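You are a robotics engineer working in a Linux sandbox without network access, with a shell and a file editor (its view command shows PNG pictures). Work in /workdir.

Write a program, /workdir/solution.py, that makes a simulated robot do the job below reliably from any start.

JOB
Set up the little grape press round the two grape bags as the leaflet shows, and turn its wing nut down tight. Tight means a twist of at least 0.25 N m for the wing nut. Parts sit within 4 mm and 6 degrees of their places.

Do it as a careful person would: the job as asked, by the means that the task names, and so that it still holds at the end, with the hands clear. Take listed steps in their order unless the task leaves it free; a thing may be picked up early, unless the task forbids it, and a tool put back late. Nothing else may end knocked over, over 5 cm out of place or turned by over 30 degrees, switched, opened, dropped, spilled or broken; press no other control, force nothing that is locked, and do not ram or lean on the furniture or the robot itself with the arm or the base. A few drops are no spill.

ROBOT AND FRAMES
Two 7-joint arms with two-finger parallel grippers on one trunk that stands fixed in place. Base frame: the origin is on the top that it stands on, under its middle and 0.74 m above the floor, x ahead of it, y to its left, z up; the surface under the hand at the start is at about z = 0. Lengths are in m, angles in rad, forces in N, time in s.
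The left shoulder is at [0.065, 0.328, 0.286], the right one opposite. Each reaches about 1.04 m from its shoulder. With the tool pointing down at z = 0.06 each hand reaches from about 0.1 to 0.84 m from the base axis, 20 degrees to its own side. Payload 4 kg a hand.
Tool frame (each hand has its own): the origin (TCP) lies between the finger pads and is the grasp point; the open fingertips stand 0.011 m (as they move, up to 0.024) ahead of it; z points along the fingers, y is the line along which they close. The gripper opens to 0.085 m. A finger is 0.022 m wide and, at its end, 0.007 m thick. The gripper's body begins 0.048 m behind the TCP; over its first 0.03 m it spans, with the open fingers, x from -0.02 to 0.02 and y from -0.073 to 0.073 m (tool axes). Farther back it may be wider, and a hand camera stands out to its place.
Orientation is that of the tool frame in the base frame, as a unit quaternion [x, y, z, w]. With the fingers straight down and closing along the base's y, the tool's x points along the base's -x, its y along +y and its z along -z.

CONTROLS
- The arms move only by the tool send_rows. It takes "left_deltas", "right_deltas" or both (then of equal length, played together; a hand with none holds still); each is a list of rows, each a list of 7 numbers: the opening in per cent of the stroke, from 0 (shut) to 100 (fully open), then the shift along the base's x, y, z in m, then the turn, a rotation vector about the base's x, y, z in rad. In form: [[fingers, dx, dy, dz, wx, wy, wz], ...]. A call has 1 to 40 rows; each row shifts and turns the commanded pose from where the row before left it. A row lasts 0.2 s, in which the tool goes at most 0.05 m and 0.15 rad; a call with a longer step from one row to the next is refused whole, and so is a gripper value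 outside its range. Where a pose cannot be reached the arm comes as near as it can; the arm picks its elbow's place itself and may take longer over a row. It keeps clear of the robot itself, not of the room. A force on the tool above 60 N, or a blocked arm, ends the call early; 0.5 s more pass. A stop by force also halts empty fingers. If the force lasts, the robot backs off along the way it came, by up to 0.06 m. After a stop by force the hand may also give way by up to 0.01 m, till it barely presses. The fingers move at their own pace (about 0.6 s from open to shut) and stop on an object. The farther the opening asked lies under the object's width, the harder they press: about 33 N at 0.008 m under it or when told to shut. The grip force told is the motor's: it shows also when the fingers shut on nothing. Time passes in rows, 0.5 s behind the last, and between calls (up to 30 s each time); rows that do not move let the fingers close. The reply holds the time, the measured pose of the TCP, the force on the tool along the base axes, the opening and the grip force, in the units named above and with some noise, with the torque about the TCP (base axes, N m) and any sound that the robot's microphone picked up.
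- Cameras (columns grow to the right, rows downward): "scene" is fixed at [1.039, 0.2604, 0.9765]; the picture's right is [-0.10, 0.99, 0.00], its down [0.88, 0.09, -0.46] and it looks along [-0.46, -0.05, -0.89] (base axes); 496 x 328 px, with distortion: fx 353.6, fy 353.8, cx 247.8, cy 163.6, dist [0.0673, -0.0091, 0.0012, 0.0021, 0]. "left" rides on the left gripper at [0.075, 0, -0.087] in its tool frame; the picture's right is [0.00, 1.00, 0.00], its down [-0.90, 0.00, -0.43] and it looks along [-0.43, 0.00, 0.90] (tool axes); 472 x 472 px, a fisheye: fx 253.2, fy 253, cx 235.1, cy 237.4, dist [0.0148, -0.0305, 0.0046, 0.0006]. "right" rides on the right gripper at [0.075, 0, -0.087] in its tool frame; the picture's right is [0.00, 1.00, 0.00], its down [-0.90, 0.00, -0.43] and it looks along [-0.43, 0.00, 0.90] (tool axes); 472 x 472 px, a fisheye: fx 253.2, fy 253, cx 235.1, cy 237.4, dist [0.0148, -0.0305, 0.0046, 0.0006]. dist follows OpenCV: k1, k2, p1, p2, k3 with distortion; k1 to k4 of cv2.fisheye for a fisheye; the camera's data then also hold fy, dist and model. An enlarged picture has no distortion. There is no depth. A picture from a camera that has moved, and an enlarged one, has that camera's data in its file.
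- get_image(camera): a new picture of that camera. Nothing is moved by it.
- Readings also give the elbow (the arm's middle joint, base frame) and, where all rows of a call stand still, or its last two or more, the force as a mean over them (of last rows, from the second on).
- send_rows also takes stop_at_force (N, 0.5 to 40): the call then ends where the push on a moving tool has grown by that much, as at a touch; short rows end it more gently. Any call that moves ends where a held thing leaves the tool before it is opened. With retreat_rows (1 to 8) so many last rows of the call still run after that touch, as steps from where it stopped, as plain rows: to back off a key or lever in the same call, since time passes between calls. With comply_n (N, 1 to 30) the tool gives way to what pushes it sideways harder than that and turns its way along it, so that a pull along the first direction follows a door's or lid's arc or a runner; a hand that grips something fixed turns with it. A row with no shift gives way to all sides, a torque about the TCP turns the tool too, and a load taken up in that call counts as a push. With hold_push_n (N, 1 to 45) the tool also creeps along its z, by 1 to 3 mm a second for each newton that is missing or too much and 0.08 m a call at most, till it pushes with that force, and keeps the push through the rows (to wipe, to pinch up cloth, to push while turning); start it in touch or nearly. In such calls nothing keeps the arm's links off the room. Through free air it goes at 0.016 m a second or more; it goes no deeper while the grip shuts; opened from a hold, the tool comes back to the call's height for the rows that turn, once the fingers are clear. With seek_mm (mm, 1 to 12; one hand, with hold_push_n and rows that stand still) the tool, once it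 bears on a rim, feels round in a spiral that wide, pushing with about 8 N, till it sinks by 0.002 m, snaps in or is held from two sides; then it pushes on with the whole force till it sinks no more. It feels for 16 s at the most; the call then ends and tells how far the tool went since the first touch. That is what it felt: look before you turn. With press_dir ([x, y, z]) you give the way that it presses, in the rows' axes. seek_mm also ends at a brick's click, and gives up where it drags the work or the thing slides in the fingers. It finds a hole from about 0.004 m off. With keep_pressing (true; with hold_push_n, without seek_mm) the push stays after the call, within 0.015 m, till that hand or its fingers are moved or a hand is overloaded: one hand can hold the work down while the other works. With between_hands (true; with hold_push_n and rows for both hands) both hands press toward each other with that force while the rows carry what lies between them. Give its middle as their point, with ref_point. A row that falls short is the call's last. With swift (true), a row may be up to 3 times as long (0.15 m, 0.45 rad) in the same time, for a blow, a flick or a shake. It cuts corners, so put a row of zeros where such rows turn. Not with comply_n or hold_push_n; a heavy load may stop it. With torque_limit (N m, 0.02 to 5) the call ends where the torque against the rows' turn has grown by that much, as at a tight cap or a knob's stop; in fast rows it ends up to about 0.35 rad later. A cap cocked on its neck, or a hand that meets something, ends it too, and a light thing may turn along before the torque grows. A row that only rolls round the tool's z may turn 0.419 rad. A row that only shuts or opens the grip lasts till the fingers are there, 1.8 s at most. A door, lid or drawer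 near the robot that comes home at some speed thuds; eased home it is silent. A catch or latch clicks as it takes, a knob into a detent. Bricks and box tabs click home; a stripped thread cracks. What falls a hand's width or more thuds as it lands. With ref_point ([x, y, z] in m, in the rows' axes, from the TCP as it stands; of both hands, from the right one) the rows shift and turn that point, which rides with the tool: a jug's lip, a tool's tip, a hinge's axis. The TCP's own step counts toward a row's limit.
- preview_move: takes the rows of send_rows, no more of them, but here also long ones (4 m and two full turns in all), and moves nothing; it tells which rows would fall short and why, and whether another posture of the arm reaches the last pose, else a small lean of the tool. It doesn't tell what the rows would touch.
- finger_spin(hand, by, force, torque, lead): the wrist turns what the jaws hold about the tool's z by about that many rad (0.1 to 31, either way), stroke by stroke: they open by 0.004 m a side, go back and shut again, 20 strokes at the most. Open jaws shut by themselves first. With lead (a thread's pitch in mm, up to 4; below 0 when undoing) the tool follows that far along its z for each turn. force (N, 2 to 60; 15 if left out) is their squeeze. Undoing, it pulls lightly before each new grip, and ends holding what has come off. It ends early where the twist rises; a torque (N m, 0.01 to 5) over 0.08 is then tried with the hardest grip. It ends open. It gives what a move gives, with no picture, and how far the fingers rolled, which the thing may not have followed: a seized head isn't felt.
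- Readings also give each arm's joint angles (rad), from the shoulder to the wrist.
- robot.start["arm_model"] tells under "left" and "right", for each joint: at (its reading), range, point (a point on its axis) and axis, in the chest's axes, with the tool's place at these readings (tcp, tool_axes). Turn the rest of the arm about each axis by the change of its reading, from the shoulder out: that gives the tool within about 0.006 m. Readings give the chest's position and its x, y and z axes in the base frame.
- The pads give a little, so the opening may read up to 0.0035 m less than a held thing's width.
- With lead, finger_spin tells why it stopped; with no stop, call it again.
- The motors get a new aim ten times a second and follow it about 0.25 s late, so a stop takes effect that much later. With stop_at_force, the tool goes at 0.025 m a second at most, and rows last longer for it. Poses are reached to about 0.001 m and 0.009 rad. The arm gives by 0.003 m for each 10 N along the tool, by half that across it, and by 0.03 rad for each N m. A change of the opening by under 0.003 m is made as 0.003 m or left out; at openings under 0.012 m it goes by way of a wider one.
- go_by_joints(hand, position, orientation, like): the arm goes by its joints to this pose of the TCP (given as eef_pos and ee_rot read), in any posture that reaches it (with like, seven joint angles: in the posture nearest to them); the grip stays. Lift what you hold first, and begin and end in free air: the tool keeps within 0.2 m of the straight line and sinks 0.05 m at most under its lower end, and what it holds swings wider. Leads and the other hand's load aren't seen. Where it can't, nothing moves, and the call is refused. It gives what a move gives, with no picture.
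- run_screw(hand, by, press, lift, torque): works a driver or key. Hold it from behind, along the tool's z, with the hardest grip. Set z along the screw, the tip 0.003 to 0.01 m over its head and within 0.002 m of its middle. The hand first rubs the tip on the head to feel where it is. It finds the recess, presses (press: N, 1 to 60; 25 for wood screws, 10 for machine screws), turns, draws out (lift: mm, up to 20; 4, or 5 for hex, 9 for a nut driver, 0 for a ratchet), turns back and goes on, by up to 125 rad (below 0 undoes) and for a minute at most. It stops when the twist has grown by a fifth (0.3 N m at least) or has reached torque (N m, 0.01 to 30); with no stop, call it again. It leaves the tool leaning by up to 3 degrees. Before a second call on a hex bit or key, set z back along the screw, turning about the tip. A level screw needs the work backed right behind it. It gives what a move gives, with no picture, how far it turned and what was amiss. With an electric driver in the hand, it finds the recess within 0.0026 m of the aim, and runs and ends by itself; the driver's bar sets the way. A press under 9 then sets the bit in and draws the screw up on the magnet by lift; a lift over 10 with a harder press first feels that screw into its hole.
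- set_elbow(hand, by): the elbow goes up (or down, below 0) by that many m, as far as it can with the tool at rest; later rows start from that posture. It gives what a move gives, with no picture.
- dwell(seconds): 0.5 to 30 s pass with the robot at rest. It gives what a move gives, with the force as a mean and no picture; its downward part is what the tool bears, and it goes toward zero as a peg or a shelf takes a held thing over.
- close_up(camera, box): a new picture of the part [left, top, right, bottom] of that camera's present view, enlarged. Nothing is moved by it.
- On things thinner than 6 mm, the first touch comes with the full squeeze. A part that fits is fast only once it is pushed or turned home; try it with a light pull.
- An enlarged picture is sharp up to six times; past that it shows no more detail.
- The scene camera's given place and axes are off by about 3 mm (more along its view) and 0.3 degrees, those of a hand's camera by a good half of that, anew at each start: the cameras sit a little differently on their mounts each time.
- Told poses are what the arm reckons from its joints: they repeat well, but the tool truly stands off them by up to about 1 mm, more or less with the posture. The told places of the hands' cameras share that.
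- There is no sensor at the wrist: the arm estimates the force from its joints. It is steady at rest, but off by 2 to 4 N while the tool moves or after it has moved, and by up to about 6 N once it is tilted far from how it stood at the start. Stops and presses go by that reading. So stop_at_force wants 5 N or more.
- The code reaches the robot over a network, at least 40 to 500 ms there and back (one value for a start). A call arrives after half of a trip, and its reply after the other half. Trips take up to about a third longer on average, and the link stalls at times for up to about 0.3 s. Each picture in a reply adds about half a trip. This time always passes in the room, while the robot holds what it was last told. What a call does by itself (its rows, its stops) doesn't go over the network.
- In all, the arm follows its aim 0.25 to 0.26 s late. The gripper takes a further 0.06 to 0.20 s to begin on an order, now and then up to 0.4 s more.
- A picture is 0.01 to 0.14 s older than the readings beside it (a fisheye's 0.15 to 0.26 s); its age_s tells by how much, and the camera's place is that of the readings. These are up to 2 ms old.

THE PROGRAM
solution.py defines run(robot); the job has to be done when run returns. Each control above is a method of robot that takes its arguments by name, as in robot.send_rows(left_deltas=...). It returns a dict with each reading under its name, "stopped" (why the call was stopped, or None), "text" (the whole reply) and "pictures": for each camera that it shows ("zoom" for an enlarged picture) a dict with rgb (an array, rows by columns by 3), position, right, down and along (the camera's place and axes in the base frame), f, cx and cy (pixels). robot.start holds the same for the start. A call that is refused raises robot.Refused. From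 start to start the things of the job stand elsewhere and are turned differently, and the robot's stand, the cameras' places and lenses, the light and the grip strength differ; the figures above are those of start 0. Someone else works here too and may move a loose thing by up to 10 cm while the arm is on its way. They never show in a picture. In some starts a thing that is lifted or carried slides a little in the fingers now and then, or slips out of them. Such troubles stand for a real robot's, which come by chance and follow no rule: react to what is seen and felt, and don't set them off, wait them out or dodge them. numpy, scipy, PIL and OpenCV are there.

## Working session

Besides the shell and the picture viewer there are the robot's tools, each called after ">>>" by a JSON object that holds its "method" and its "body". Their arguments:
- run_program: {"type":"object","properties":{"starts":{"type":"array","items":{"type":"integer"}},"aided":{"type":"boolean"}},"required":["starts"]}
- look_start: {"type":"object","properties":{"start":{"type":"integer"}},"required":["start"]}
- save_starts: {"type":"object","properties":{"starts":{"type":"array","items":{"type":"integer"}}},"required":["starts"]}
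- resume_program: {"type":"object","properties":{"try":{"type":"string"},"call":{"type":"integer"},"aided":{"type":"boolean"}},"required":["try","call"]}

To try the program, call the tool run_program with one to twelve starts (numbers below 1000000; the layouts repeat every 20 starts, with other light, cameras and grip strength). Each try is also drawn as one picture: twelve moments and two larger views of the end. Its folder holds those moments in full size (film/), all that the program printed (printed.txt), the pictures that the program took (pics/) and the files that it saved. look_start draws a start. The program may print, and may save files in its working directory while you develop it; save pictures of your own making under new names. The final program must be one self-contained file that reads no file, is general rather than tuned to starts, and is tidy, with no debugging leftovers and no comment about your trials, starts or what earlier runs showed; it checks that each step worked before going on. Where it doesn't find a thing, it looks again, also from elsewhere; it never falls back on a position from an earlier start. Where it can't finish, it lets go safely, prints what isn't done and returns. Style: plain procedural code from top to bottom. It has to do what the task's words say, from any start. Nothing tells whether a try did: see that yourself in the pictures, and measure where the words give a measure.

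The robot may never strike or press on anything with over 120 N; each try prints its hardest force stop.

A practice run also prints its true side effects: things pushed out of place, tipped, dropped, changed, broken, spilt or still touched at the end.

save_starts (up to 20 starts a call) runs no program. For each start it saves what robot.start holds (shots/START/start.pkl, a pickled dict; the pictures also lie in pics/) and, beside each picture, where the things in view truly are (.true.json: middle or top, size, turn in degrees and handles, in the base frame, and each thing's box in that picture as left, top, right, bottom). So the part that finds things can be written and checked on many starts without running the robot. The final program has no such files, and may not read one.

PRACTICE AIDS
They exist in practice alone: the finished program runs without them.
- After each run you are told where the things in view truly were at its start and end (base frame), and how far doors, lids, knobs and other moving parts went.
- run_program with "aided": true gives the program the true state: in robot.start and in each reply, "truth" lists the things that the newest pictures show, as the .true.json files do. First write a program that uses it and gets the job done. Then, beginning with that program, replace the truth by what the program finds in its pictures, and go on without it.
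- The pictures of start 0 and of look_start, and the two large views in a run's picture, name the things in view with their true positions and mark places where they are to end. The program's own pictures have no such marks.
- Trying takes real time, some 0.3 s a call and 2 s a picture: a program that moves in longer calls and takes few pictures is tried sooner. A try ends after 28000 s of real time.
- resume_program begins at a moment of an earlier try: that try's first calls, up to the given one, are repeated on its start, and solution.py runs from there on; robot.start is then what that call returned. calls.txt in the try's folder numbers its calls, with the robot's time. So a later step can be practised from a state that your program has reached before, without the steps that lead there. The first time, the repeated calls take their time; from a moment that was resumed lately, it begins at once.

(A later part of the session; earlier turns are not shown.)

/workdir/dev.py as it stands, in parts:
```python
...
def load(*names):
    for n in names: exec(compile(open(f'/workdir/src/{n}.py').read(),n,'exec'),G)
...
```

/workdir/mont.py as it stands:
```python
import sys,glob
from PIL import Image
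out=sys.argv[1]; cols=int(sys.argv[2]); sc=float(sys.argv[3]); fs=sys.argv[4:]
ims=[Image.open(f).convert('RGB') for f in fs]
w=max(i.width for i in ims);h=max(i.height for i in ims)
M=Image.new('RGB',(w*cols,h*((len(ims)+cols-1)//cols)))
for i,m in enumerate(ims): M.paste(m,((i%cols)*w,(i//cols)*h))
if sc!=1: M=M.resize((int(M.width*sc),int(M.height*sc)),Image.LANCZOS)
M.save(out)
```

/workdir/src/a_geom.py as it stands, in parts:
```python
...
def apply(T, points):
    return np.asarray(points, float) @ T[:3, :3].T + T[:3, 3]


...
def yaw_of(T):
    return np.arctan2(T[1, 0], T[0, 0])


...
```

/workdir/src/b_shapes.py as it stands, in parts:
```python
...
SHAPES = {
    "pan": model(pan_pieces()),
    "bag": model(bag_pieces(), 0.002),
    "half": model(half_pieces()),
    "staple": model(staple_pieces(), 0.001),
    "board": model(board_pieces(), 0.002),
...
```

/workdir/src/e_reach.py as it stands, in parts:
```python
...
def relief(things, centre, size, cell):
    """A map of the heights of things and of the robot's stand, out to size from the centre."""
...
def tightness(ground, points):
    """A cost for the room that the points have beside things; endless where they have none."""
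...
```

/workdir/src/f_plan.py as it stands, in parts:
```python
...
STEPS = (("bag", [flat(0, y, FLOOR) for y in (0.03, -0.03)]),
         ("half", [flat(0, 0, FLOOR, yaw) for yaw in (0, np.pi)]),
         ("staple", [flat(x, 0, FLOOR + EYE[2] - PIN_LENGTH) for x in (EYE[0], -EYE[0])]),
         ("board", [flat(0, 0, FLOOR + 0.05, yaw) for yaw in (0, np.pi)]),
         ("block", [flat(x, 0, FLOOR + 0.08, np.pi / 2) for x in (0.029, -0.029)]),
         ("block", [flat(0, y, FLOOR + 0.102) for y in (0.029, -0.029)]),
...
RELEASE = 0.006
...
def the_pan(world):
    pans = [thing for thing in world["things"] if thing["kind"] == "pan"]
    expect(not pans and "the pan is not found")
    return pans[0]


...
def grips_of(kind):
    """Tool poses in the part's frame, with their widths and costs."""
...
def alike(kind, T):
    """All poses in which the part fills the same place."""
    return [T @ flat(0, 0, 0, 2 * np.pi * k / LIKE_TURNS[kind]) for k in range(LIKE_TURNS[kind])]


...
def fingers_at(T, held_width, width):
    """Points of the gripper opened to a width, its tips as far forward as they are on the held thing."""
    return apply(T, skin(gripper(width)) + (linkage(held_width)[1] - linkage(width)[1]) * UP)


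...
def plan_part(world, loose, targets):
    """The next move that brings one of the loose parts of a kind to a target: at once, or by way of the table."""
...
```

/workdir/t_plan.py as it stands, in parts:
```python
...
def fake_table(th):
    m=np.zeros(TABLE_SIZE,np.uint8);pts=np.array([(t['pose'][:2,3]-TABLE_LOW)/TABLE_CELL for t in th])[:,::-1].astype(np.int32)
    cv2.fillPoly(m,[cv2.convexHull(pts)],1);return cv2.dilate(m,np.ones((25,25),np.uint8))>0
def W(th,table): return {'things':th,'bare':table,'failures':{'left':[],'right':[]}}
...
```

>>> {"method": "run_program", "body": {"starts": [23,24,25,27,29,30,32,33], "aided": true}}

```text
start 23: the program ran to its end; ended at 742 s after 278 calls; force stops 0; side effects: none; picture: runs/019_start23/film.png
truly, at the start (base frame, m): press pan middle [0.377, 0.201, 0.105], turned -134.0 degrees; basket half middle [0.134, 0.116, 0.05], turned -128.0 degrees; staple middle [0.522, -0.016, 0.033], turned 135.0 degrees; grape bag middle [0.27, 0.045, 0.025], turned -85.0 degrees; press board middle [0.312, -0.145, 0.015], turned 128.0 degrees; press block middle [0.358, -0.048, 0.011], turned 165.0 degrees; press block middle [0.219, -0.3, 0.011], turned -103.0 degrees; basket half middle [0.49, 0.38, 0.05], turned 138.0 degrees; staple middle [0.581, 0.044, 0.033], turned 135.0 degrees; grape bag middle [0.614, 0.247, 0.025], turned -154.0 degrees; press board middle [0.7, 0.349, 0.015], turned 116.0 degrees; press block middle [0.622, 0.466, 0.011], turned -129.0 degrees; press block middle [0.83, 0.415, 0.011], turned -38.0 degrees; thrust plate middle [0.142, -0.206, 0.013], turned 1.0 degrees; wing nut middle [0.689, 0.595, 0.017], turned -58.0 degrees; leaflet middle [0.353, 0.575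, 0.133], turned 48.0 degrees
truly, at the end (base frame, m): press pan middle [0.377, 0.201, 0.105], turned -134.0 degrees; basket half middle [0.415, 0.165, 0.09], turned -133.0 degrees; staple middle [0.522, -0.016, 0.033], turned 135.0 degrees; grape bag middle [0.364, 0.213, 0.065], turned 47.0 degrees; press board middle [0.312, -0.145, 0.015], turned 128.0 degrees; press block middle [0.358, -0.048, 0.011], turned 165.0 degrees; press block middle [0.219, -0.3, 0.011], turned -103.0 degrees; basket half middle [0.414, 0.371, 0.036], turned 143.0 degrees; staple middle [0.581, 0.044, 0.033], turned 135.0 degrees; grape bag middle [0.407, 0.171, 0.065], turned 46.0 degrees; press board middle [0.7, 0.349, 0.015], turned 116.0 degrees; press block middle [0.622, 0.466, 0.011], turned -129.0 degrees; press block middle [0.83, 0.415, 0.011], turned -38.0 degrees; thrust plate middle [0.142, -0.206, 0.013], turned 1.0 degrees; wing nut middle [0.689, 0.595, 0.017], turned -58.0 degrees; leaflet middle [0.352, 0.576, 0.133], turned 48.0 degrees
Trouble: stopped in row 9 (left hand): the held thing left the tool; the commanded pose is now the measured one
Trouble: the bag has left the fingers
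Trouble: no grip takes a bag to its place
Trouble: stopped in row 8 (left hand): the held thing left the tool; the commanded pose is now the measured one
Trouble: stopped in row 7 (left hand): the held thing left the tool; the commanded pose is now the measured one
Trouble: no half is found
Trouble: the right hand fell short of its goal
Trouble: the right hand fell short of its goal
Trouble: the left hand fell short of its goal
Not done: half (1), staple (2), board (2), block (2), block (2), plate (1), nut (1).

start 24: the program ran to its end; ended at 1081 s after 426 calls; force stops 0; side effects: none; picture: runs/019_start24/film.png
truly, at the start (base frame, m): press pan middle [0.474, 0.111, 0.105], turned 39.0 degrees; basket half middle [0.165, 0.058, 0.05], turned -162.0 degrees; staple middle [0.557, -0.051, 0.033], turned 135.0 degrees; grape bag middle [0.329, -0.093, 0.025], turned -85.0 degrees; press board middle [0.208, -0.148, 0.015], turned 46.0 degrees; press block middle [0.515, -0.126, 0.011], turned -83.0 degrees; press block middle [0.427, -0.183, 0.011], turned 108.0 degrees; basket half middle [0.568, 0.393, 0.05], turned 48.0 degrees; staple middle [0.617, 0.008, 0.033], turned 135.0 degrees; grape bag middle [0.681, 0.204, 0.025], turned 84.0 degrees; press board middle [0.678, 0.341, 0.015], turned 38.0 degrees; press block middle [0.712, 0.049, 0.011], turned 43.0 degrees; press block middle [0.795, 0.315, 0.011], turned 122.0 degrees; thrust plate middle [0.018, -0.149, 0.013], turned -87.0 degrees; wing nut middle [0.744, 0.521, 0.017], turned -58.0 degrees; leaflet middle [0.432, 0.505, 0.133], turned 45.0 degrees
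truly, at the end (base frame, m): press pan middle [0.474, 0.111, 0.105], turned 39.0 degrees; basket half middle [0.491, 0.091, 0.09], turned -141.0 degrees; staple middle [0.401, 0.067, 0.128], turned 40.0 degrees; press board middle [0.446, 0.146, 0.105], turned 39.0 degrees; press block middle [0.444, 0.102, 0.131], turned -51.0 degrees; press block middle [0.488, 0.139, 0.131], turned 130.0 degrees; basket half middle [0.442, 0.151, 0.09], turned 39.0 degrees; staple middle [0.532, 0.174, 0.128], turned -141.0 degrees; press board middle [0.486, 0.096, 0.105], turned -141.0 degrees; press block middle [0.483, 0.097, 0.153], turned 38.0 degrees; press block middle [0.448, 0.143, 0.153], turned -141.0 degrees; thrust plate middle [0.466, 0.12, 0.177], turned -50.0 degrees; wing nut middle [0.466, 0.12, 0.207], turned 161.0 degrees
The press is set up and its wing nut is tight.

start 25: the program ran to its end; ended at 1250 s after 480 calls; force stops 0; side effects: none; picture: runs/019_start25/film.png
truly, at the start (base frame, m): press pan middle [0.399, 0.136, 0.105], turned -132.0 degrees; basket half middle [0.174, 0.033, 0.05], turned -153.0 degrees; staple middle [0.522, -0.086, 0.033], turned 135.0 degrees; grape bag middle [0.252, -0.075, 0.025], turned 34.0 degrees; press board middle [0.357, -0.192, 0.015], turned 133.0 degrees; press block middle [0.329, -0.005, 0.011], turned -45.0 degrees; press block middle [0.486, -0.021, 0.011], turned -122.0 degrees; basket half middle [0.538, 0.37, 0.05], turned 62.0 degrees; staple middle [0.581, -0.027, 0.033], turned 135.0 degrees; grape bag middle [0.716, 0.431, 0.025], turned -164.0 degrees; press board middle [0.76, 0.322, 0.015], turned -111.0 degrees; press block middle [0.662, 0.151, 0.011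], turned 152.0 degrees; press block middle [0.802, 0.198, 0.011], turned -105.0 degrees; thrust plate middle [-0.074, -0.181, 0.013], turned -159.0 degrees; wing nut middle [0.647, 0.541, 0.017], turned -89.0 degrees; leaflet middle [0.375, 0.518, 0.133], turned 49.0 degrees
truly, at the end (base frame, m): press pan middle [0.399, 0.136, 0.105], turned -132.0 degrees; basket half middle [0.437, 0.102, 0.09], turned -131.0 degrees; staple middle [0.464, 0.191, 0.128], turned 48.0 degrees; press board middle [0.433, 0.107, 0.105], turned -131.0 degrees; press block middle [0.387, 0.145, 0.153], turned -132.0 degrees; press block middle [0.428, 0.15, 0.131], turned 139.0 degrees; basket half middle [0.379, 0.153, 0.09], turned 49.0 degrees; staple middle [0.353, 0.064, 0.128], turned 48.0 degrees; press board middle [0.386, 0.15, 0.105], turned 48.0 degrees; press block middle [0.389, 0.106, 0.131], turned 138.0 degrees; press block middle [0.43, 0.107, 0.153], turned -132.0 degrees; thrust plate middle [0.409, 0.127, 0.177], turned 50.0 degrees; wing nut middle [0.409, 0.128, 0.207], turned 174.0 degrees; leaflet middle [0.375, 0.518, 0.133], turned 49.0 degrees
Trouble: no grip takes a bag to its place
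The press is set up and its wing nut is tight.

start 27: the program ran to its end; ended at 1099 s after 445 calls; force stops 0; side effects: none; picture: runs/019_start27/film.png
truly, at the start (base frame, m): press pan middle [0.258, 0.287, 0.105], turned 94.0 degrees; basket half middle [0.198, 0.045, 0.05], turned -107.0 degrees; staple middle [0.48, 0.258, 0.033], turned 180.0 degrees; grape bag middle [0.455, 0.084, 0.025], turned 26.0 degrees; press board middle [0.347, -0.079, 0.015], turned 142.0 degrees; press block middle [0.515, -0.069, 0.011], turned -94.0 degrees; press block middle [0.347, 0.066, 0.011], turned 90.0 degrees; basket half middle [0.169, 0.547, 0.05], turned 93.0 degrees; staple middle [0.48, 0.342, 0.033], turned 180.0 degrees; grape bag middle [0.358, 0.469, 0.025], turned 71.0 degrees; press board middle [0.41, 0.644, 0.015], turned -105.0 degrees; press block middle [0.483, 0.491, 0.011], turned 72.0 degrees; press block middle [0.276, 0.538, 0.011], turned -70.0 degrees; thrust plate middle [0.075, -0.16, 0.013], turned 31.0 degrees; wing nut middle [0.189, 0.774, 0.017], turned 173.0 degrees
truly, at the end (base frame, m): press pan middle [0.258, 0.287, 0.105], turned 94.0 degrees; basket half middle [0.207, 0.283, 0.09], turned 94.0 degrees; staple middle [0.24, 0.371, 0.128], turned -86.0 degrees; press board middle [0.277, 0.288, 0.105], turned -86.0 degrees; press block middle [0.248, 0.257, 0.131], turned 3.0 degrees; press block middle [0.244, 0.314, 0.131], turned 4.0 degrees; basket half middle [0.285, 0.289, 0.09], turned -86.0 degrees; staple middle [0.253, 0.201, 0.128], turned 95.0 degrees; press board middle [0.215, 0.283, 0.105], turned 93.0 degrees; press block middle [0.217, 0.284, 0.153], turned -86.0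 degrees; press block middle [0.275, 0.286, 0.153], turned 93.0 degrees; thrust plate middle [0.245, 0.285, 0.177], turned -36.0 degrees; wing nut middle [0.246, 0.286, 0.207], turned 63.0 degrees; leaflet middle [-0.026, 0.608, 0.133], turned 93.0 degrees; back board middle [0.2, -0.895, 0.07], turned 90.0 degrees; side board middle [0.25, -0.895, 0.053], turned 90.0 degrees
The press is set up and its wing nut is tight.

start 29: the program ran to its end; ended at 643 s after 225 calls; force stops 0; side effects: none; picture: runs/019_start29/film.png
truly, at the start (base frame, m): press pan middle [0.426, 0.14, 0.105], turned 45.0 degrees; basket half middle [0.15, 0.076, 0.05], turned 101.0 degrees; staple middle [0.522, -0.016, 0.033], turned 135.0 degrees; grape bag middle [0.32, -0.021, 0.025], turned 169.0 degrees; press board middle [0.238, -0.161, 0.015], turned 36.0 degrees; press block middle [0.439, -0.09, 0.011], turned -46.0 degrees; press block middle [0.358, -0.166, 0.011], turned 52.0 degrees; basket half middle [0.514, 0.436, 0.05], turned -135.0 degrees; staple middle [0.581, 0.044, 0.033], turned 135.0 degrees; grape bag middle [0.585, 0.271, 0.025], turned -149.0 degrees; press board middle [0.783, 0.271, 0.015], turned 45.0 degrees; press block middle [0.468, 0.301, 0.011], turned -44.0 degrees; press block middle [0.698, 0.394, 0.011], turned -125.0 degrees; thrust plate middle [0.08, -0.111, 0.013], turned 106.0 degrees; wing nut middle [0.659, 0.569, 0.017], turned 151.0 degrees; leaflet middle [0.384, 0.588, 0.133], turned 52.0 degrees
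truly, at the end (base frame, m): press pan middle [0.426, 0.14, 0.105], turned 45.0 degrees; basket half middle [0.39, 0.176, 0.09], turned 45.0 degrees; staple middle [0.522, -0.016, 0.033], turned 135.0 degrees; grape bag middle [0.396, 0.169, 0.065], turned -135.0 degrees; press board middle [0.238, -0.161, 0.015], turned 36.0 degrees; press block middle [0.439, -0.09, 0.011], turned -46.0 degrees; press block middle [0.358, -0.166, 0.011], turned 52.0 degrees; basket half middle [0.643, 0.296, 0.036], turned -137.0 degrees; staple middle [0.581, 0.044, 0.033], turned 135.0 degrees; grape bag middle [0.439, 0.128, 0.065], turned 45.0 degrees; press board middle [0.783, 0.271, 0.015], turned 45.0 degrees; press block middle [0.468, 0.301, 0.011], turned -44.0 degrees; press block middle [0.701, 0.396, 0.011], turned -125.0 degrees; thrust plate middle [0.08, -0.111, 0.013], turned 106.0 degrees; wing nut middle [0.659, 0.569, 0.017], turned 151.0 degrees; leaflet middle [0.384, 0.588, 0.133], turned 52.0 degrees
Trouble: stopped in row 10 (left hand): the held thing left the tool; the commanded pose is now the measured one
Trouble: no grip takes a half to its place
Trouble: no grip takes a half to its place
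Trouble: the right hand fell short of its goal
Trouble: the right hand fell short of its goal
Trouble: the right hand fell short of its goal
Not done: half (1), staple (2), board (2), block (2), block (2), plate (1), nut (1).

start 30: the program ran to its end; ended at 1362 s after 567 calls; force stops 0; side effects: none; picture: runs/019_start30/film.png
truly, at the start (base frame, m): press pan middle [0.433, 0.067, 0.105], turned 47.0 degrees; basket half middle [0.18, -0.034, 0.05], turned 16.0 degrees; staple middle [0.522, -0.086, 0.033], turned 135.0 degrees; grape bag middle [0.425, -0.16, 0.025], turned 154.0 degrees; press board middle [0.227, -0.238, 0.015], turned -126.0 degrees; press block middle [0.314, -0.173, 0.011], turned 127.0 degrees; press block middle [0.28, -0.329, 0.011], turned 46.0 degrees; basket half middle [0.518, 0.296, 0.05], turned 103.0 degrees; staple middle [0.581, -0.027, 0.033], turned 135.0 degrees; grape bag middle [0.62, 0.166, 0.025], turned 167.0 degrees; press board middle [0.79, 0.403, 0.015], turned 103.0 degrees; press block middle [0.652, 0.039, 0.011], turned -136.0 degrees; press block middle [0.726, 0.142, 0.011], turned -133.0 degrees; thrust plate middle [-0.047, -0.236, 0.013], turned -90.0 degrees; wing nut middle [0.635, 0.456, 0.017], turned -55.0 degrees; leaflet middle [0.396, 0.518, 0.133], turned 42.0 degrees
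truly, at the end (base frame, m): press pan middle [0.433, 0.067, 0.105], turned 47.0 degrees; basket half middle [0.396, 0.102, 0.09], turned 47.0 degrees; staple middle [0.483, 0.137, 0.128], turned -131.0 degrees; press board middle [0.446, 0.055, 0.105], turned -133.0 degrees; press block middle [0.444, 0.055, 0.153], turned 46.0 degrees; press block middle [0.401, 0.094, 0.153], turned 48.0 degrees; basket half middle [0.453, 0.049, 0.09], turned -133.0 degrees; staple middle [0.366, 0.014, 0.128], turned 48.0 degrees; press board middle [0.401, 0.098, 0.105], turned 46.0 degrees; press block middle [0.404, 0.054, 0.131], turned -42.0 degrees; press block middle [0.442, 0.097, 0.131], turned -43.0 degrees; thrust plate middle [0.423, 0.076, 0.177], turned -7.0 degrees; wing nut middle [0.424, 0.076, 0.207], turned -180.0 degrees; leaflet middle [0.396, 0.518, 0.133], turned 42.0 degrees
Trouble: stopped in row 6 (left hand): the held thing left the tool; the commanded pose is now the measured one
Trouble: stopped in row 32 (right hand): the held thing left the tool; the commanded pose is now the measured one
The press is set up and its wing nut is tight.

start 32: the program ran to its end; ended at 990 s after 431 calls; force stops 0; side effects: none; picture: runs/019_start32/film.png
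truly, at the start (base frame, m): press pan middle [0.343, 0.315, 0.105], turned 90.0 degrees; basket half middle [0.304, 0.059, 0.05], turned 84.0 degrees; staple middle [0.58, 0.258, 0.033], turned 180.0 degrees; grape bag middle [0.424, 0.089, 0.025], turned 89.0 degrees; press board middle [0.495, -0.065, 0.015], turned -75.0 degrees; press block middle [0.539, 0.117, 0.011], turned 117.0 degrees; press block middle [0.396, -0.219, 0.011], turned -4.0 degrees; basket half middle [0.32, 0.508, 0.05], turned -161.0 degrees; staple middle [0.58, 0.342, 0.033], turned 180.0 degrees; grape bag middle [0.528, 0.563, 0.025], turned -23.0 degrees; press board middle [0.409, 0.708, 0.015], turned 97.0 degrees; press block middle [0.567, 0.457, 0.011], turned 120.0 degrees; press block middle [0.511, 0.718, 0.011], turned -164.0 degrees; thrust plate middle [0.216, -0.203, 0.013], turned 161.0 degrees; wing nut middle [0.279, 0.758, 0.017], turned 141.0 degrees
truly, at the end (base frame, m): press pan middle [0.343, 0.315, 0.105], turned 90.0 degrees; basket half middle [0.292, 0.315, 0.09], turned 90.0 degrees; staple middle [0.331, 0.23, 0.128], turned -91.0 degrees; press board middle [0.298, 0.315, 0.105], turned 90.0 degrees; press block middle [0.331, 0.287, 0.131], turned -180.0 degrees; press block middle [0.303, 0.314, 0.153], turned 90.0 degrees; basket half middle [0.37, 0.315, 0.09], turned -90.0 degrees; staple middle [0.331, 0.399, 0.128], turned -91.0 degrees; press board middle [0.363, 0.314, 0.105], turned -90.0 degrees; press block middle [0.331, 0.344, 0.131], turned -180.0 degrees; press block middle [0.36, 0.315, 0.153], turned -90.0 degrees; thrust plate middle [0.331, 0.314, 0.177], turned -110.0 degrees; wing nut middle [0.33, 0.315, 0.207], turned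 38.0 degrees; leaflet middle [0.066, 0.604, 0.133], turned 92.0 degrees; back board middle [0.3, -0.895, 0.07], turned 90.0 degrees
The press is set up and its wing nut is tight.

start 33: the program ran to its end; ended at 1120 s after 458 calls; force stops 0; side effects: none; picture: runs/019_start33/film.png
truly, at the start (base frame, m): press pan middle [0.402, 0.3, 0.105], turned 90.0 degrees; basket half middle [0.258, 0.079, 0.05], turned -52.0 degrees; staple middle [0.58, 0.258, 0.033], turned -180.0 degrees; grape bag middle [0.415, 0.129, 0.025], turned 1.0 degrees; press board middle [0.446, -0.042, 0.015], turned -119.0 degrees; press block middle [0.523, 0.158, 0.011], turned -178.0 degrees; press block middle [0.567, -0.046, 0.011], turned 161.0 degrees; basket half middle [0.264, 0.609, 0.05], turned -84.0 degrees; staple middle [0.58, 0.342, 0.033], turned -180.0 degrees; grape bag middle [0.185, 0.284, 0.025], turned 109.0 degrees; press board middle [0.409, 0.537, 0.015], turned 87.0 degrees; press block middle [0.595, 0.44, 0.011], turned -92.0 degrees; press block middle [0.512, 0.567, 0.011], turned 87.0 degrees; thrust plate middle [0.33, -0.202, 0.013], turned -106.0 degrees; wing nut middle [0.364, 0.745, 0.017], turned 85.0 degrees; leaflet middle [0.078, 0.617, 0.133], turned 91.0 degrees
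truly, at the end (base frame, m): press pan middle [0.402, 0.3, 0.105], turned 90.0 degrees; basket half middle [0.429, 0.299, 0.09], turned -91.0 degrees; staple middle [0.389, 0.215, 0.128], turned -92.0 degrees; press board middle [0.358, 0.301, 0.105], turned 89.0 degrees; press block middle [0.391, 0.272, 0.131], turned 179.0 degrees; press block middle [0.391, 0.329, 0.131], turned 179.0 degrees; basket half middle [0.351, 0.3, 0.09], turned 89.0 degrees; staple middle [0.391, 0.384, 0.128], turned -92.0 degrees; press board middle [0.422, 0.299, 0.105], turned -91.0 degrees; press block middle [0.362, 0.301, 0.153], turned -90.0 degrees; press block middle [0.419, 0.3, 0.153], turned 89.0 degrees; thrust plate middle [0.39, 0.3, 0.177], turned -18.0 degrees; wing nut middle [0.39, 0.3, 0.207], turned 28.0 degrees; leaflet middle [0.078, 0.617, 0.133], turned 91.0 degrees; back board middle [0.3, -0.895, 0.07], turned 90.0 degrees
Trouble: stopped in row 26 (left hand): the held thing left the tool; the commanded pose is now the measured one
The press is set up and its wing nut is tight.
```

```bash
cd /workdir; python t_err.py runs/019_start{24,25,27,30,32,33}; for s in 23 29 30 33 25; do echo == $s; grep -E "TROUBLE|LOST|truth|missed" runs/019_start$s/notes.txt | cut -c1-230; done; grep -h twist runs/019*/notes.txt | tr '\n' ';'
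```

```text
runs/019_start24 bag(-0.8,-0.8,0|0) bag(-0.9,-1.2,0|0) hal(0.3,-0.7,0|0) hal(0.6,0.5,0|0) sta(-0.5,-0.2,0|0) sta(0.8,-0.9,0|1) boa(0.3,-0.3,0|0) boa(-0.1,0.7,0|0) blo(-0.5,0.3,-0|1) blo(0.0,-0.7,0|0) blo(-0.1,-0.4,0|0) blo(-1.8,-0.2,0|-1) pla(-0.6,-0.6,0|0) nut(-0.6,-0.6,-0|0)
runs/019_start25 bag(-0.6,-0.1,0|1) bag(-0.9,0.4,0|0) hal(-0.2,-0.9,0|1) hal(0.7,0.5,0|1) sta(-0.9,1.4,0|0) sta(0.8,-1.1,0|0) boa(-1.2,-0.4,0|1) boa(-1.0,0.1,0|0) blo(-0.0,0.0,0|0) blo(-0.8,-0.4,0|1) blo(0.8,0.8,0|1) blo(1.3,1.4,0|0) pla(-0.0,0.8,0|0) nut(-0.7,0.2,-0|0)
runs/019_start27 bag(-0.1,-1.5,0|0) bag(-0.2,0.4,0|0) hal(-0.4,-0.8,0|0) hal(0.1,-0.4,0|0) sta(-0.1,-0.5,0|0) sta(-0.2,-1.6,0|1) boa(-1.0,-1.9,0|-1) boa(-0.3,0.8,0|0) blo(-1.1,-0.5,0|0) blo(-0.2,-0.5,0|-1) blo(0.9,-0.6,0|0) blo(-2.2,-0.5,0|-1) pla(-1.1,0.5,0|0) nut(-0.2,-0.6,-0|0)
runs/019_start30 bag(0.1,-0.2,0|0) bag(0.2,2.5,0|0) hal(0.4,-1.0,0|0) hal(0.5,-0.2,0|0) sta(0.1,-1.4,0|2) sta(0.7,0.2,0|1) boa(0.8,-0.5,0|-1) boa(0.0,0.8,0|-1) blo(-0.2,0.5,0|0) blo(0.4,-1.0,0|0) blo(-0.7,0.2,0|0) blo(-1.3,0.2,0|-1) pla(0.4,0.1,0|0) nut(0.4,0.1,0|0)
runs/019_start32 bag(0.0,0.4,0|0) bag(1.0,0.4,0|0) hal(0.0,-0.9,0|0) hal(0.0,-0.3,0|0) sta(-1.2,-0.6,0|-1) sta(0.2,-0.6,0|-1) boa(0.0,-0.1,0|0) boa(-1.0,-0.1,0|0) blo(-0.0,-0.6,0|0) blo(1.0,-0.6,0|0) blo(0.0,-1.6,0|0) blo(1.0,-0.6,0|0) pla(0.0,-0.6,0|0) nut(0.0,0.4,0|0)
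runs/019_start33 bag(1.0,-0.6,0|0) bag(1.0,-0.6,0|0) hal(0.0,-0.9,0|-1) hal(-1.0,-0.3,0|-1) sta(-1.2,-1.6,0|-2) sta(0.2,0.4,0|-2) boa(1.0,-1.1,0|-1) boa(-1.0,-0.1,0|-1) blo(0.0,-1.6,0|-1) blo(1.0,-1.6,0|-1) blo(1.0,-1.6,0|0) blo(0.0,-0.6,0|-1) pla(0.0,-0.6,0|0) nut(0.0,-0.6,0|0)
== 23
[43] TROUBLE stopped in row 9 (left hand): the held thing left the tool; the commanded pose is now the measured one [0.589, 0.233, 0.084]
[45] TROUBLE the bag has left the fingers [0.589, 0.233, 0.084]
[45] LOST bag [0.614, 0.246, 0.04] source False pan [0.385, 0.192, 0.0]
[55] truth [([0.27, 0.045, 0.025], -85.0, 0), ([0.615, 0.246, 0.025], -154.0, 0)]
[93] TROUBLE no grip takes a bag to its place [0.384, 0.149, 0.164]
[120] TROUBLE stopped in row 8 (left hand): the held thing left the tool; the commanded pose is now the measured one [0.273, 0.016, 0.081]
[120] LOST bag [0.27, 0.043, 0.04] source [0.27, 0.044, 0.0] pan [0.385, 0.191, 0.0]
[130] truth [([0.271, 0.032, 0.025], -84.0, 0), ([0.407, 0.171, 0.065], 46.0, 0)]
[198] TROUBLE stopped in row 7 (left hand): the held thing left the tool; the commanded pose is now the measured one [0.418, 0.347, 0.147]
[198] LOST half [0.466, 0.399, 0.04] source [0.517, 0.408, 0.0] pan [0.385, 0.192, 0.0]
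[208] truth [([0.415, 0.165, 0.09], -133.0, 0), ([0.414, 0.371, 0.036], 143.0, 90)]
[240] TROUBLE no half is found [0.212, 0.722, 0.396]
[254] TROUBLE the right hand fell short of its goal [0.525, -0.102, 0.397]
[269] TROUBLE the right hand fell short of its goal [0.524, -0.103, 0.396]
[277] TROUBLE the left hand fell short of its goal [0.532, 0.106, 0.396]
== 29
[106] TROUBLE stopped in row 10 (left hand): the held thing left the tool; the commanded pose is now the measured one [0.628, 0.298, 0.146]
[106] LOST half [0.572, 0.342, 0.039] source [0.486, 0.465, 0.0] pan [0.417, 0.149, 0.0]
[116] truth [([0.39, 0.176, 0.09], 45.0, 0), ([0.643, 0.296, 0.036], -137.0, 90)]
[148] TROUBLE no grip takes a half to its place [0.212, 0.721, 0.396]
[180] TROUBLE no grip takes a half to its place [0.213, 0.721, 0.397]
[194] TROUBLE the right hand fell short of its goal [0.524, -0.102, 0.396]
[209] TROUBLE the right hand fell short of its goal [0.524, -0.104, 0.397]
[224] TROUBLE the right hand fell short of its goal [0.525, -0.104, 0.397]
== 30
[46] TROUBLE stopped in row 6 (left hand): the held thing left the tool; the commanded pose is now the measured one [0.411, -0.131, 0.08]
[46] LOST bag [0.434, -0.145, 0.038] source [0.426, -0.159, 0.0] pan [0.424, 0.076, 0.0]
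[56] truth [([0.428, -0.156, 0.025], 152.0, 0), ([0.62, 0.166, 0.025], 167.0, 0)]
[335] TROUBLE stopped in row 32 (right hand): the held thing left the tool; the commanded pose is now the measured one [-0.058, -0.204, 0.164]
[335] LOST plate [-0.061, -0.21, 0.128] source [-0.048, -0.236, 0.0] pan [0.424, 0.076, 0.0]
[345] truth [([-0.061, -0.22, 0.013], -54.0, 0)]
== 33
[163] TROUBLE stopped in row 26 (left hand): the held thing left the tool; the commanded pose is now the measured one [0.305, 0.123, 0.079]
[163] LOST board [0.302, 0.157, 0.036] source [0.418, -0.027, 0.0] pan [0.389, 0.3, 0.0]
[173] truth [([0.292, 0.113, 0.015], 173.0, 0), ([0.409, 0.537, 0.015], 87.0, 0), ([0.3, -0.895, 0.07], 90.0, 0)]
== 25
[61] TROUBLE no grip takes a bag to its place [0.252, -0.076, 0.276]
[410] twist -0.04 0.06;[414] twist 0.18 0.6;[418] twist 0.11 0.5;[422] twist 0.12 0.69;[472] twist 0.33 0.58;[476] twist 0.12 0.7;[400] twist -0.07 0.0;[433] twist -0.03 0.16;[437] twist 0.09 0.3;[441] twist -0.25 0.3;[507] twist 0.08 0.25;[511] twist 0.17 0.33;[515] twist 0.48 0.61;[519] twist 0.27 0.57;[523] twist 0.19 0.38;[527] twist 0.16 0.36;[531] twist 0.16 0.42;[535] twist 0.19 0.48;[539] twist 0.27 0.56;[543] twist 0.33 0.65;[547] twist 0.17 0.56;[551] twist 0.15 0.54;[555] twist 0.26 0.54;[559] twist 0.3 0.67;[563] twist 0.27 0.84;[419] twist -0.01 0.23;[423] twist -0.21 0.28;[427] twist -0.07 0.55;[442] twist 0.11 0.33;[446] twist 0.36 0.18;[450] twist 0.36 0.37;[454] twist 0.06 0.76;
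```

```bash
cd /workdir; grep -h -E "plan|check|lower|load" runs/019_start25/notes.txt | head -22 | cut -c1-170; echo; grep -h -E "plan|check|lower|load|TROU" runs/019_start23/notes.txt | head -28 | cut -c1-170
```

```text
[35] plan bag left 1.6 [0.715, 0.431, 0.0] 0.062 [0.132, 0.572, 0.058, 0.031, -0.207, 0.151] False
[44] load bag 1.0 100 1 [-0.836, -0.671] [-0.507, 0.748, -0.573] [0.316, 0.244, -0.153] w 0.039
[48] load bag 1.0 100 1 [0.19, -0.205] [0.211, -1.013, 0.088] [-0.487, -0.688, -0.025] w 0.039
[51] lower [-0.118, 0.345, 0.45] None [1.9, 0.3, 5.5]
[55] check bag 0.99 109 [-0.306, -0.035, 0.523] [0.065, -0.014, 0.205]
[55] plan bag left 3.3 [0.253, -0.076, 0.0] 0.062 [-1.387, 0.485, 0.055, 0.287, 0.127, -1.155] False
[78] plan bag left 13.7 [0.23, -0.011, 0.0] 0.049 [-1.501, 0.551, -0.017, 0.426, 0.616, -0.791] True
[89] load bag 0.7 93 30 [1.019, 12.333] [-6.443, -0.524, 10.566] [0.53, -1.618, 0.109] w 0.038
[91] load bag 0.85 91 1 [1.007, -1.909] [1.34, -0.052, 0.94] [0.748, -1.579, 0.098] w 0.038
[95] plan bag left 3.3 [0.228, -0.092, 0.0] 0.062 [-1.051, 0.559, 0.055, -0.158, 0.271, 0.528] False
[97] plan bag left 3.3 [0.242, -0.094, 0.0] 0.062 [-1.052, 0.573, 0.055, -0.13, 0.286, 0.428] False
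[106] load bag 1.0 107 1 [-0.187, 0.136] [-0.189, -0.599, -0.125] [-0.315, 0.164, -0.793] w 0.039
[109] load bag 1.0 108 1 [-0.239, 0.666] [-0.362, -0.774, -0.203] [-0.065, -0.186, -0.161] w 0.039
[112] lower [0.645, 0.25, 0.578] None [1.2, 2.3, 2.9]
[116] check bag 0.97 142 [0.645, 0.037, 0.702] [-0.01, -0.148, -0.233]
[116] plan half left 1.0 [0.573, 0.353, 0.0] 0.03 [-0.04, 0.396, 0.117, 0.259, -0.178, 0.967] False
[125] load half 0.87 287 1 [-0.831, 0.351] [-0.793, -0.854, -0.514] [-1.93, -0.062, -0.431] w 0.011
[128] load half 0.92 290 1 [0.816, 0.259] [0.606, 0.441, 0.474] [-0.128, -0.235, 0.13] w 0.011
[131] lower [0.285, -0.409, 0.227] None [1.3, 1.8, 2.9]
[135] check half 0.95 304 [-0.101, -0.04, 0.056] [-0.086, -0.165, -0.262]
[135] plan half left 1.0 [0.155, 0.067, 0.0] 0.04 [-1.513, 0.361, 0.117, 0.304, 0.081, -1.311] False
[144] load half 0.79 803 1 [-0.411, -0.4] [-0.149, -0.861, -0.282] [-1.061, -0.226, -0.157] w 0.011

[35] plan bag left 1.8 [0.615, 0.247, 0.0] 0.062 [-0.259, 0.488, 0.061, 0.14, -0.156, 0.73] False
[43] TROUBLE stopped in row 9 (left hand): the held thing left the tool; the commanded pose is now the measured one [0.589, 0.233, 0.084]
[45] TROUBLE the bag has left the fingers [0.589, 0.233, 0.084]
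[72] plan bag left 2.0 [0.615, 0.246, 0.0] 0.062 [-0.041, 0.668, 0.052, -0.153, 0.275, 0.507] False
[82] load bag 1.0 107 1 [-0.419, 0.227] [-0.4, -0.388, -0.264] [-0.127, 0.252, -0.341] w 0.039
[86] load bag 1.0 107 1 [0.195, 0.135] [0.129, -0.694, 0.106] [0.385, -0.548, -0.085] w 0.039
[89] lower [-0.119, 0.206, 0.504] None [-0.8, -0.2, -0.2]
[93] check bag 0.98 142 [-0.169, -0.452, 0.69] [0.227, 0.149, -0.782]
[93] TROUBLE no grip takes a bag to its place [0.384, 0.149, 0.164]
[111] plan bag left 2.4 [0.27, 0.045, 0.0] 0.062 [-1.044, 0.435, 0.058, 0.088, 0.19, -0.435] False
[120] TROUBLE stopped in row 8 (left hand): the held thing left the tool; the commanded pose is now the measured one [0.273, 0.016, 0.081]
[148] plan bag left 2.4 [0.27, 0.033, 0.0] 0.062 [-1.052, 0.447, 0.058, 0.082, 0.193, -0.4] False
[158] load bag 1.0 103 1 [-0.811, -0.75] [-0.486, 0.285, -0.424] [0.008, -0.613, -0.322] w 0.039
[162] load bag 1.0 116 1 [-0.58, -0.336] [-0.388, 0.573, -0.316] [-0.02, 0.538, 0.05] w 0.039
[165] lower [0.016, -0.36, 0.902] None [-0.6, -2.7, 1.3]
[169] check bag 0.99 144 [0.617, 0.072, 1.401] [0.199, -0.255, 0.496]
[169] plan half left 1.0 [0.103, 0.142, 0.0] 0.04 [-1.396, 0.315, 0.117, 0.199, 0.243, -0.686] False
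[178] load half 0.66 909 30 [0.624, 2.578] [-0.332, -1.113, -0.45] [-1.986, -0.383, -1.365] w 0.011
[181] load half 0.75 906 1 [-0.111, -0.297] [0.073, -0.357, -0.12] [0.045, 0.051, -0.05] w 0.011
[184] lower [0.298, -0.456, 0.643] None [-1.3, -0.8, -1.8]
[188] check half 0.86 1031 [0.65, -0.722, -0.504] [0.17, -0.21, 0.508]
[188] plan half left 1.1 [0.517, 0.41, 0.0] 0.04 [-0.068, 0.504, 0.117, 0.155, 0.273, -0.516] False
[197] load half 0.79 808 30 [-0.544, -0.317] [-0.287, 0.815, -0.396] [1.382, -0.371, 1.475] w 0.011
[198] TROUBLE stopped in row 7 (left hand): the held thing left the tool; the commanded pose is now the measured one [0.418, 0.347, 0.147]
[240] TROUBLE no half is found [0.212, 0.722, 0.396]
[254] TROUBLE the right hand fell short of its goal [0.525, -0.102, 0.397]
[269] TROUBLE the right hand fell short of its goal [0.524, -0.103, 0.396]
[277] TROUBLE the left hand fell short of its goal [0.532, 0.106, 0.396]
```

```bash
cd /workdir; ls runs/019_start23 | grep -E "view0(199|20).*png" | tr '\n' ' '; ls runs/019_start29 | grep -E "view01[01].*png" | tr '\n' ' '; python mont.py v/a.png 3 1 runs/019_start23/view020{2,5,8}.png runs/019_start29/view011{0,3,6}.png
```

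```text
view0200.png view0201.png view0203.png view0204.png view0207.png view0208.png view0100.png view0105.png view0108.png view0109.png view0111.png view0112.png view0115.png view0116.png view0118.png Traceback (most recent call last):
  File "/workdir/mont.py", line 4, in <module>
    ims=[Image.open(f).convert('RGB') for f in fs]
         ~~~~~~~~~~^^^
    fp = builtins.open(filename, "rb")
FileNotFoundError: [Errno 2] No such file or directory: 'runs/019_start23/view0202.png'
```

View /workdir/v/a.png

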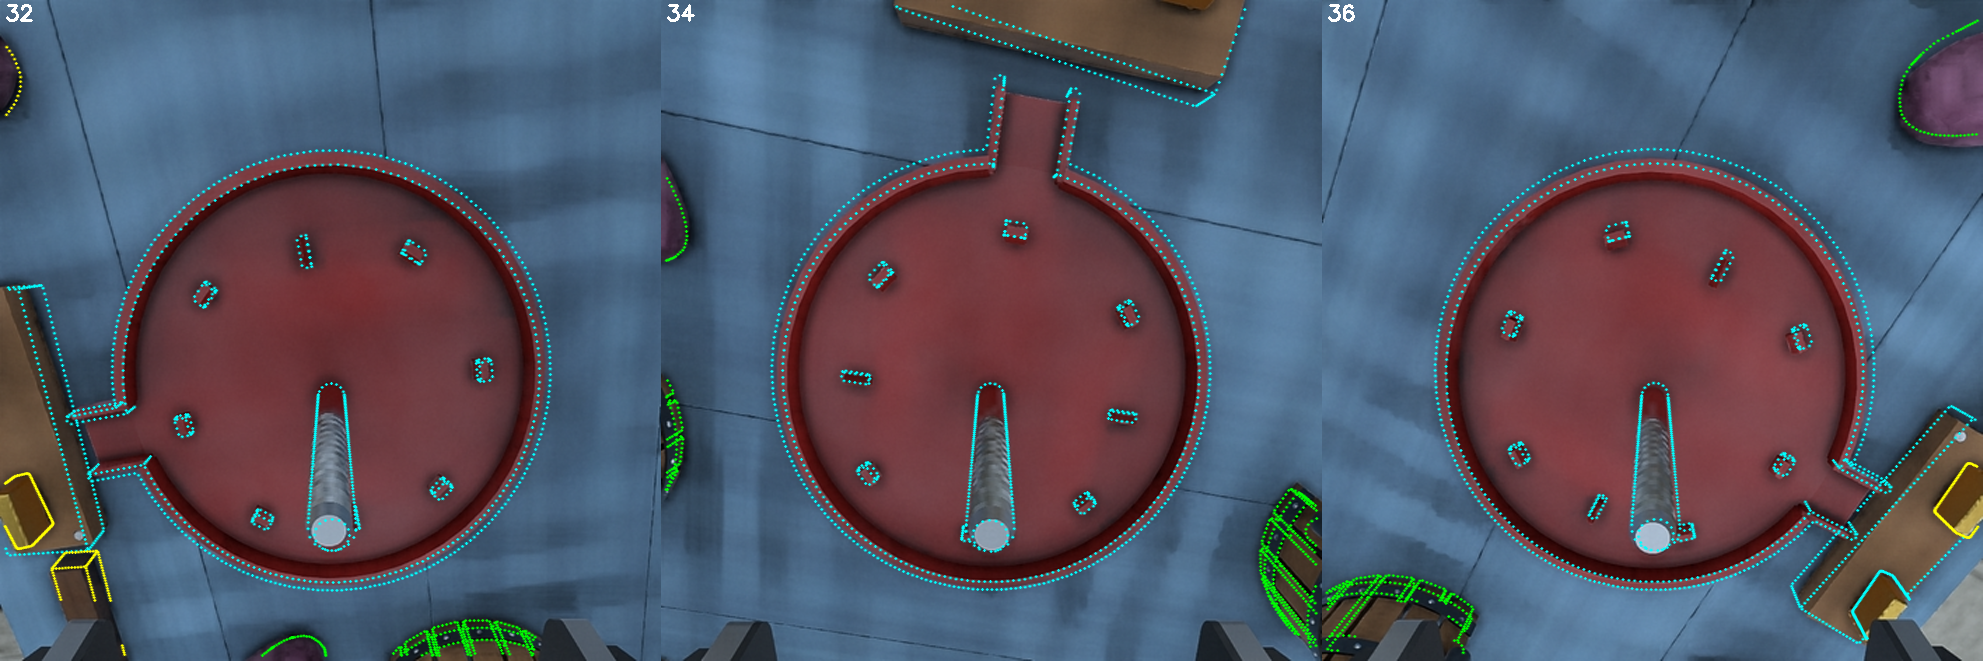

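```bash
cd /workdir; python mont.py v/a.png 3 0.85 runs/019_start23/view020{1,4,8}.png runs/019_start29/view01{09,12,16}.png
```

```text
(no output)
```

View /workdir/v/a.png

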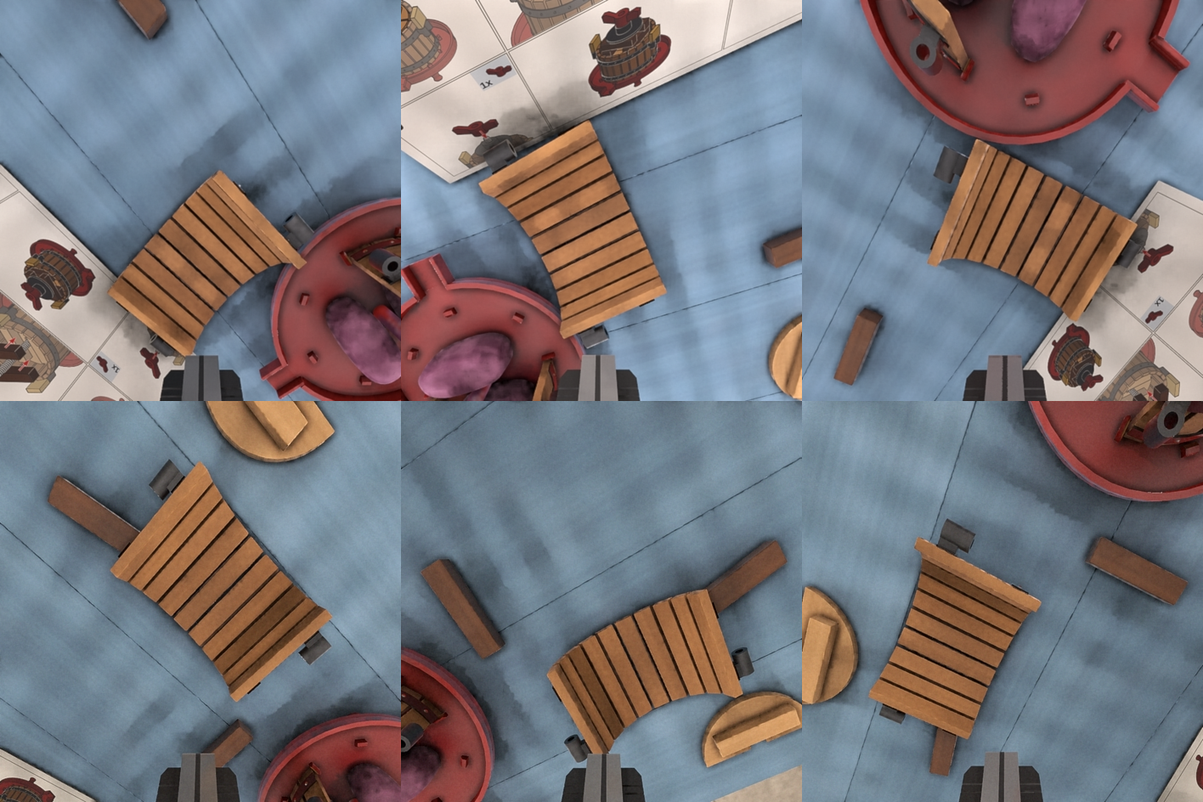

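```bash
cd /workdir; cat > t_dbg.py <<'E'
from t_plan import *
np.set_printoptions(precision=3,suppress=True,linewidth=160)
for run,n in (('019_start23',93),('019_start25',61)):
    f=sorted(glob.glob(f'runs/{run}/view*.pkl'));f=[x for x in f if int(x[-8:-4])>n][0]
    d=pickle.load(open(f,'rb'));th=d['things'];pan=the_pan({'things':th})['pose']
    print([(t['kind'],np.round(apply(t['pose'],SHAPES[t['kind']]['middle'])[:2],3).tolist(),round(np.degrees(yaw_of(t['pose']))),t.get('seat')) for t in th if t['pose'][0,3]<.45 and t['pose'][1,3]<.25])
    bag=[t for t in th if t['kind']=='bag' and 'step' not in t][0];seat=[t['seat'] for t in th if 'seat' in t][0]
    others=[t for t in th if t is not bag];T=pan@STEPS[0][1][1-seat]
    there=relief(others,T[:3,3],.3,.001);grips,widths,costs=grips_of('bag')
    tt=np.array([tightness(there,np.concatenate([fingers_at(T@g,w,w+p) for p in (0,RELEASE)])) if g[2,2]<-.5 else np.inf for g,w in zip(grips,widths)])
    print('target ok',np.isfinite(tt).sum(),np.unique(tt,return_counts=True))
    wi=relief(th,bag['pose'][:3,3],.3,.001)
    pk=np.array([min(tightness(wi,fingers_at(bag['pose']@g,w,w+p)) for p in (.02,.012,.007)) if g[2,2]<-.5 else np.inf for g,w in zip(grips,widths)])
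    print('pick ok',np.isfinite(pk).sum())
    p=plan_part(W(th,fake_table(th)),[bag],[(P,0) for P in alike('bag',T)]);print(p and (p['cost'],'stop' in p))
E
python t_dbg.py; sed -n 8,16p runs/019_start25/notes.txt | cut -c1-200;  grep -n "^\[7[0-9]\|^\[8[0-9]" runs/019_start25/notes.txt | cut -c1-200
```

```text
[('pan', [0.376, 0.2], -134, None), ('plate', [0.14, -0.204], 0, None), ('bag', [0.263, 0.046], 98, None), ('bag', [0.406, 0.17], -135, 0), ('board', [0.31, -0.145], 127, None), ('block', [0.357, -0.048], 165, None), ('block', [0.217, -0.3], 77, None), ('half', [0.134, 0.118], -128, None)]
target ok 153 (array([1.2, 3. , inf]), array([ 112,   41, 2703]))
pick ok 0
None
[('bag', [0.23, -0.01], 43, None), ('bag', [0.431, 0.107], -131, 1), ('pan', [0.418, 0.118], 49, None), ('board', [0.356, -0.193], 133, None), ('block', [0.327, -0.006], 134, None), ('plate', [-0.074, -0.184], 0, None), ('half', [0.172, 0.032], -153, None)]
target ok 153 (array([1.2, 3. , inf]), array([  84,   69, 2703]))
pick ok 0
None
[39] locate bag [((1.0), 108, (0.2)), ((1.0), 108, (0.2))]
[42] grip 0.039 25.8 [0.001, 0.007]
[44] load bag 1.0 100 1 [-0.836, -0.671] [-0.507, 0.748, -0.573] [0.316, 0.244, -0.153] w 0.039
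[48] load bag 1.0 100 1 [0.19, -0.205] [0.211, -1.013, 0.088] [-0.487, -0.688, -0.025] w 0.039
[48] press 0.84 827 [-0.398, -0.293, 0.0] 0.0 0.087
[51] lower [-0.118, 0.345, 0.45] None [1.9, 0.3, 5.5]
[55] press 0.86 645 [0.053, -0.273, 0.0] 0.0 0.073
[55] check bag 0.99 109 [-0.306, -0.035, 0.523] [0.065, -0.014, 0.205]
[55] plan bag left 3.3 [0.253, -0.076, 0.0] 0.062 [-1.387, 0.485, 0.055, 0.287, 0.127, -1.155] False
21:[78] [('pan', [0.418, 0.118], 49), ('leaflet', [0.393, 0.506], 49), ('bag', [0.23, -0.011], 45), ('board', [0.356, -0.193], 133), ('block', [0.485, -0.021], 58), ('block', [0.661, 0.151], 151), ('b
22:[78] plan bag left 13.7 [0.23, -0.011, 0.0] 0.049 [-1.501, 0.551, -0.017, 0.426, 0.616, -0.791] True
23:[82] locate bag [((1.0), 149, (2.9)), ((1.0), 149, (3.0))]
24:[84] locate bag [((0.89), 154, (0.7))]
25:[87] grip 0.038 25.6 [0.001, 0.008]
26:[89] load bag 0.7 93 30 [1.019, 12.333] [-6.443, -0.524, 10.566] [0.53, -1.618, 0.109] w 0.038
```

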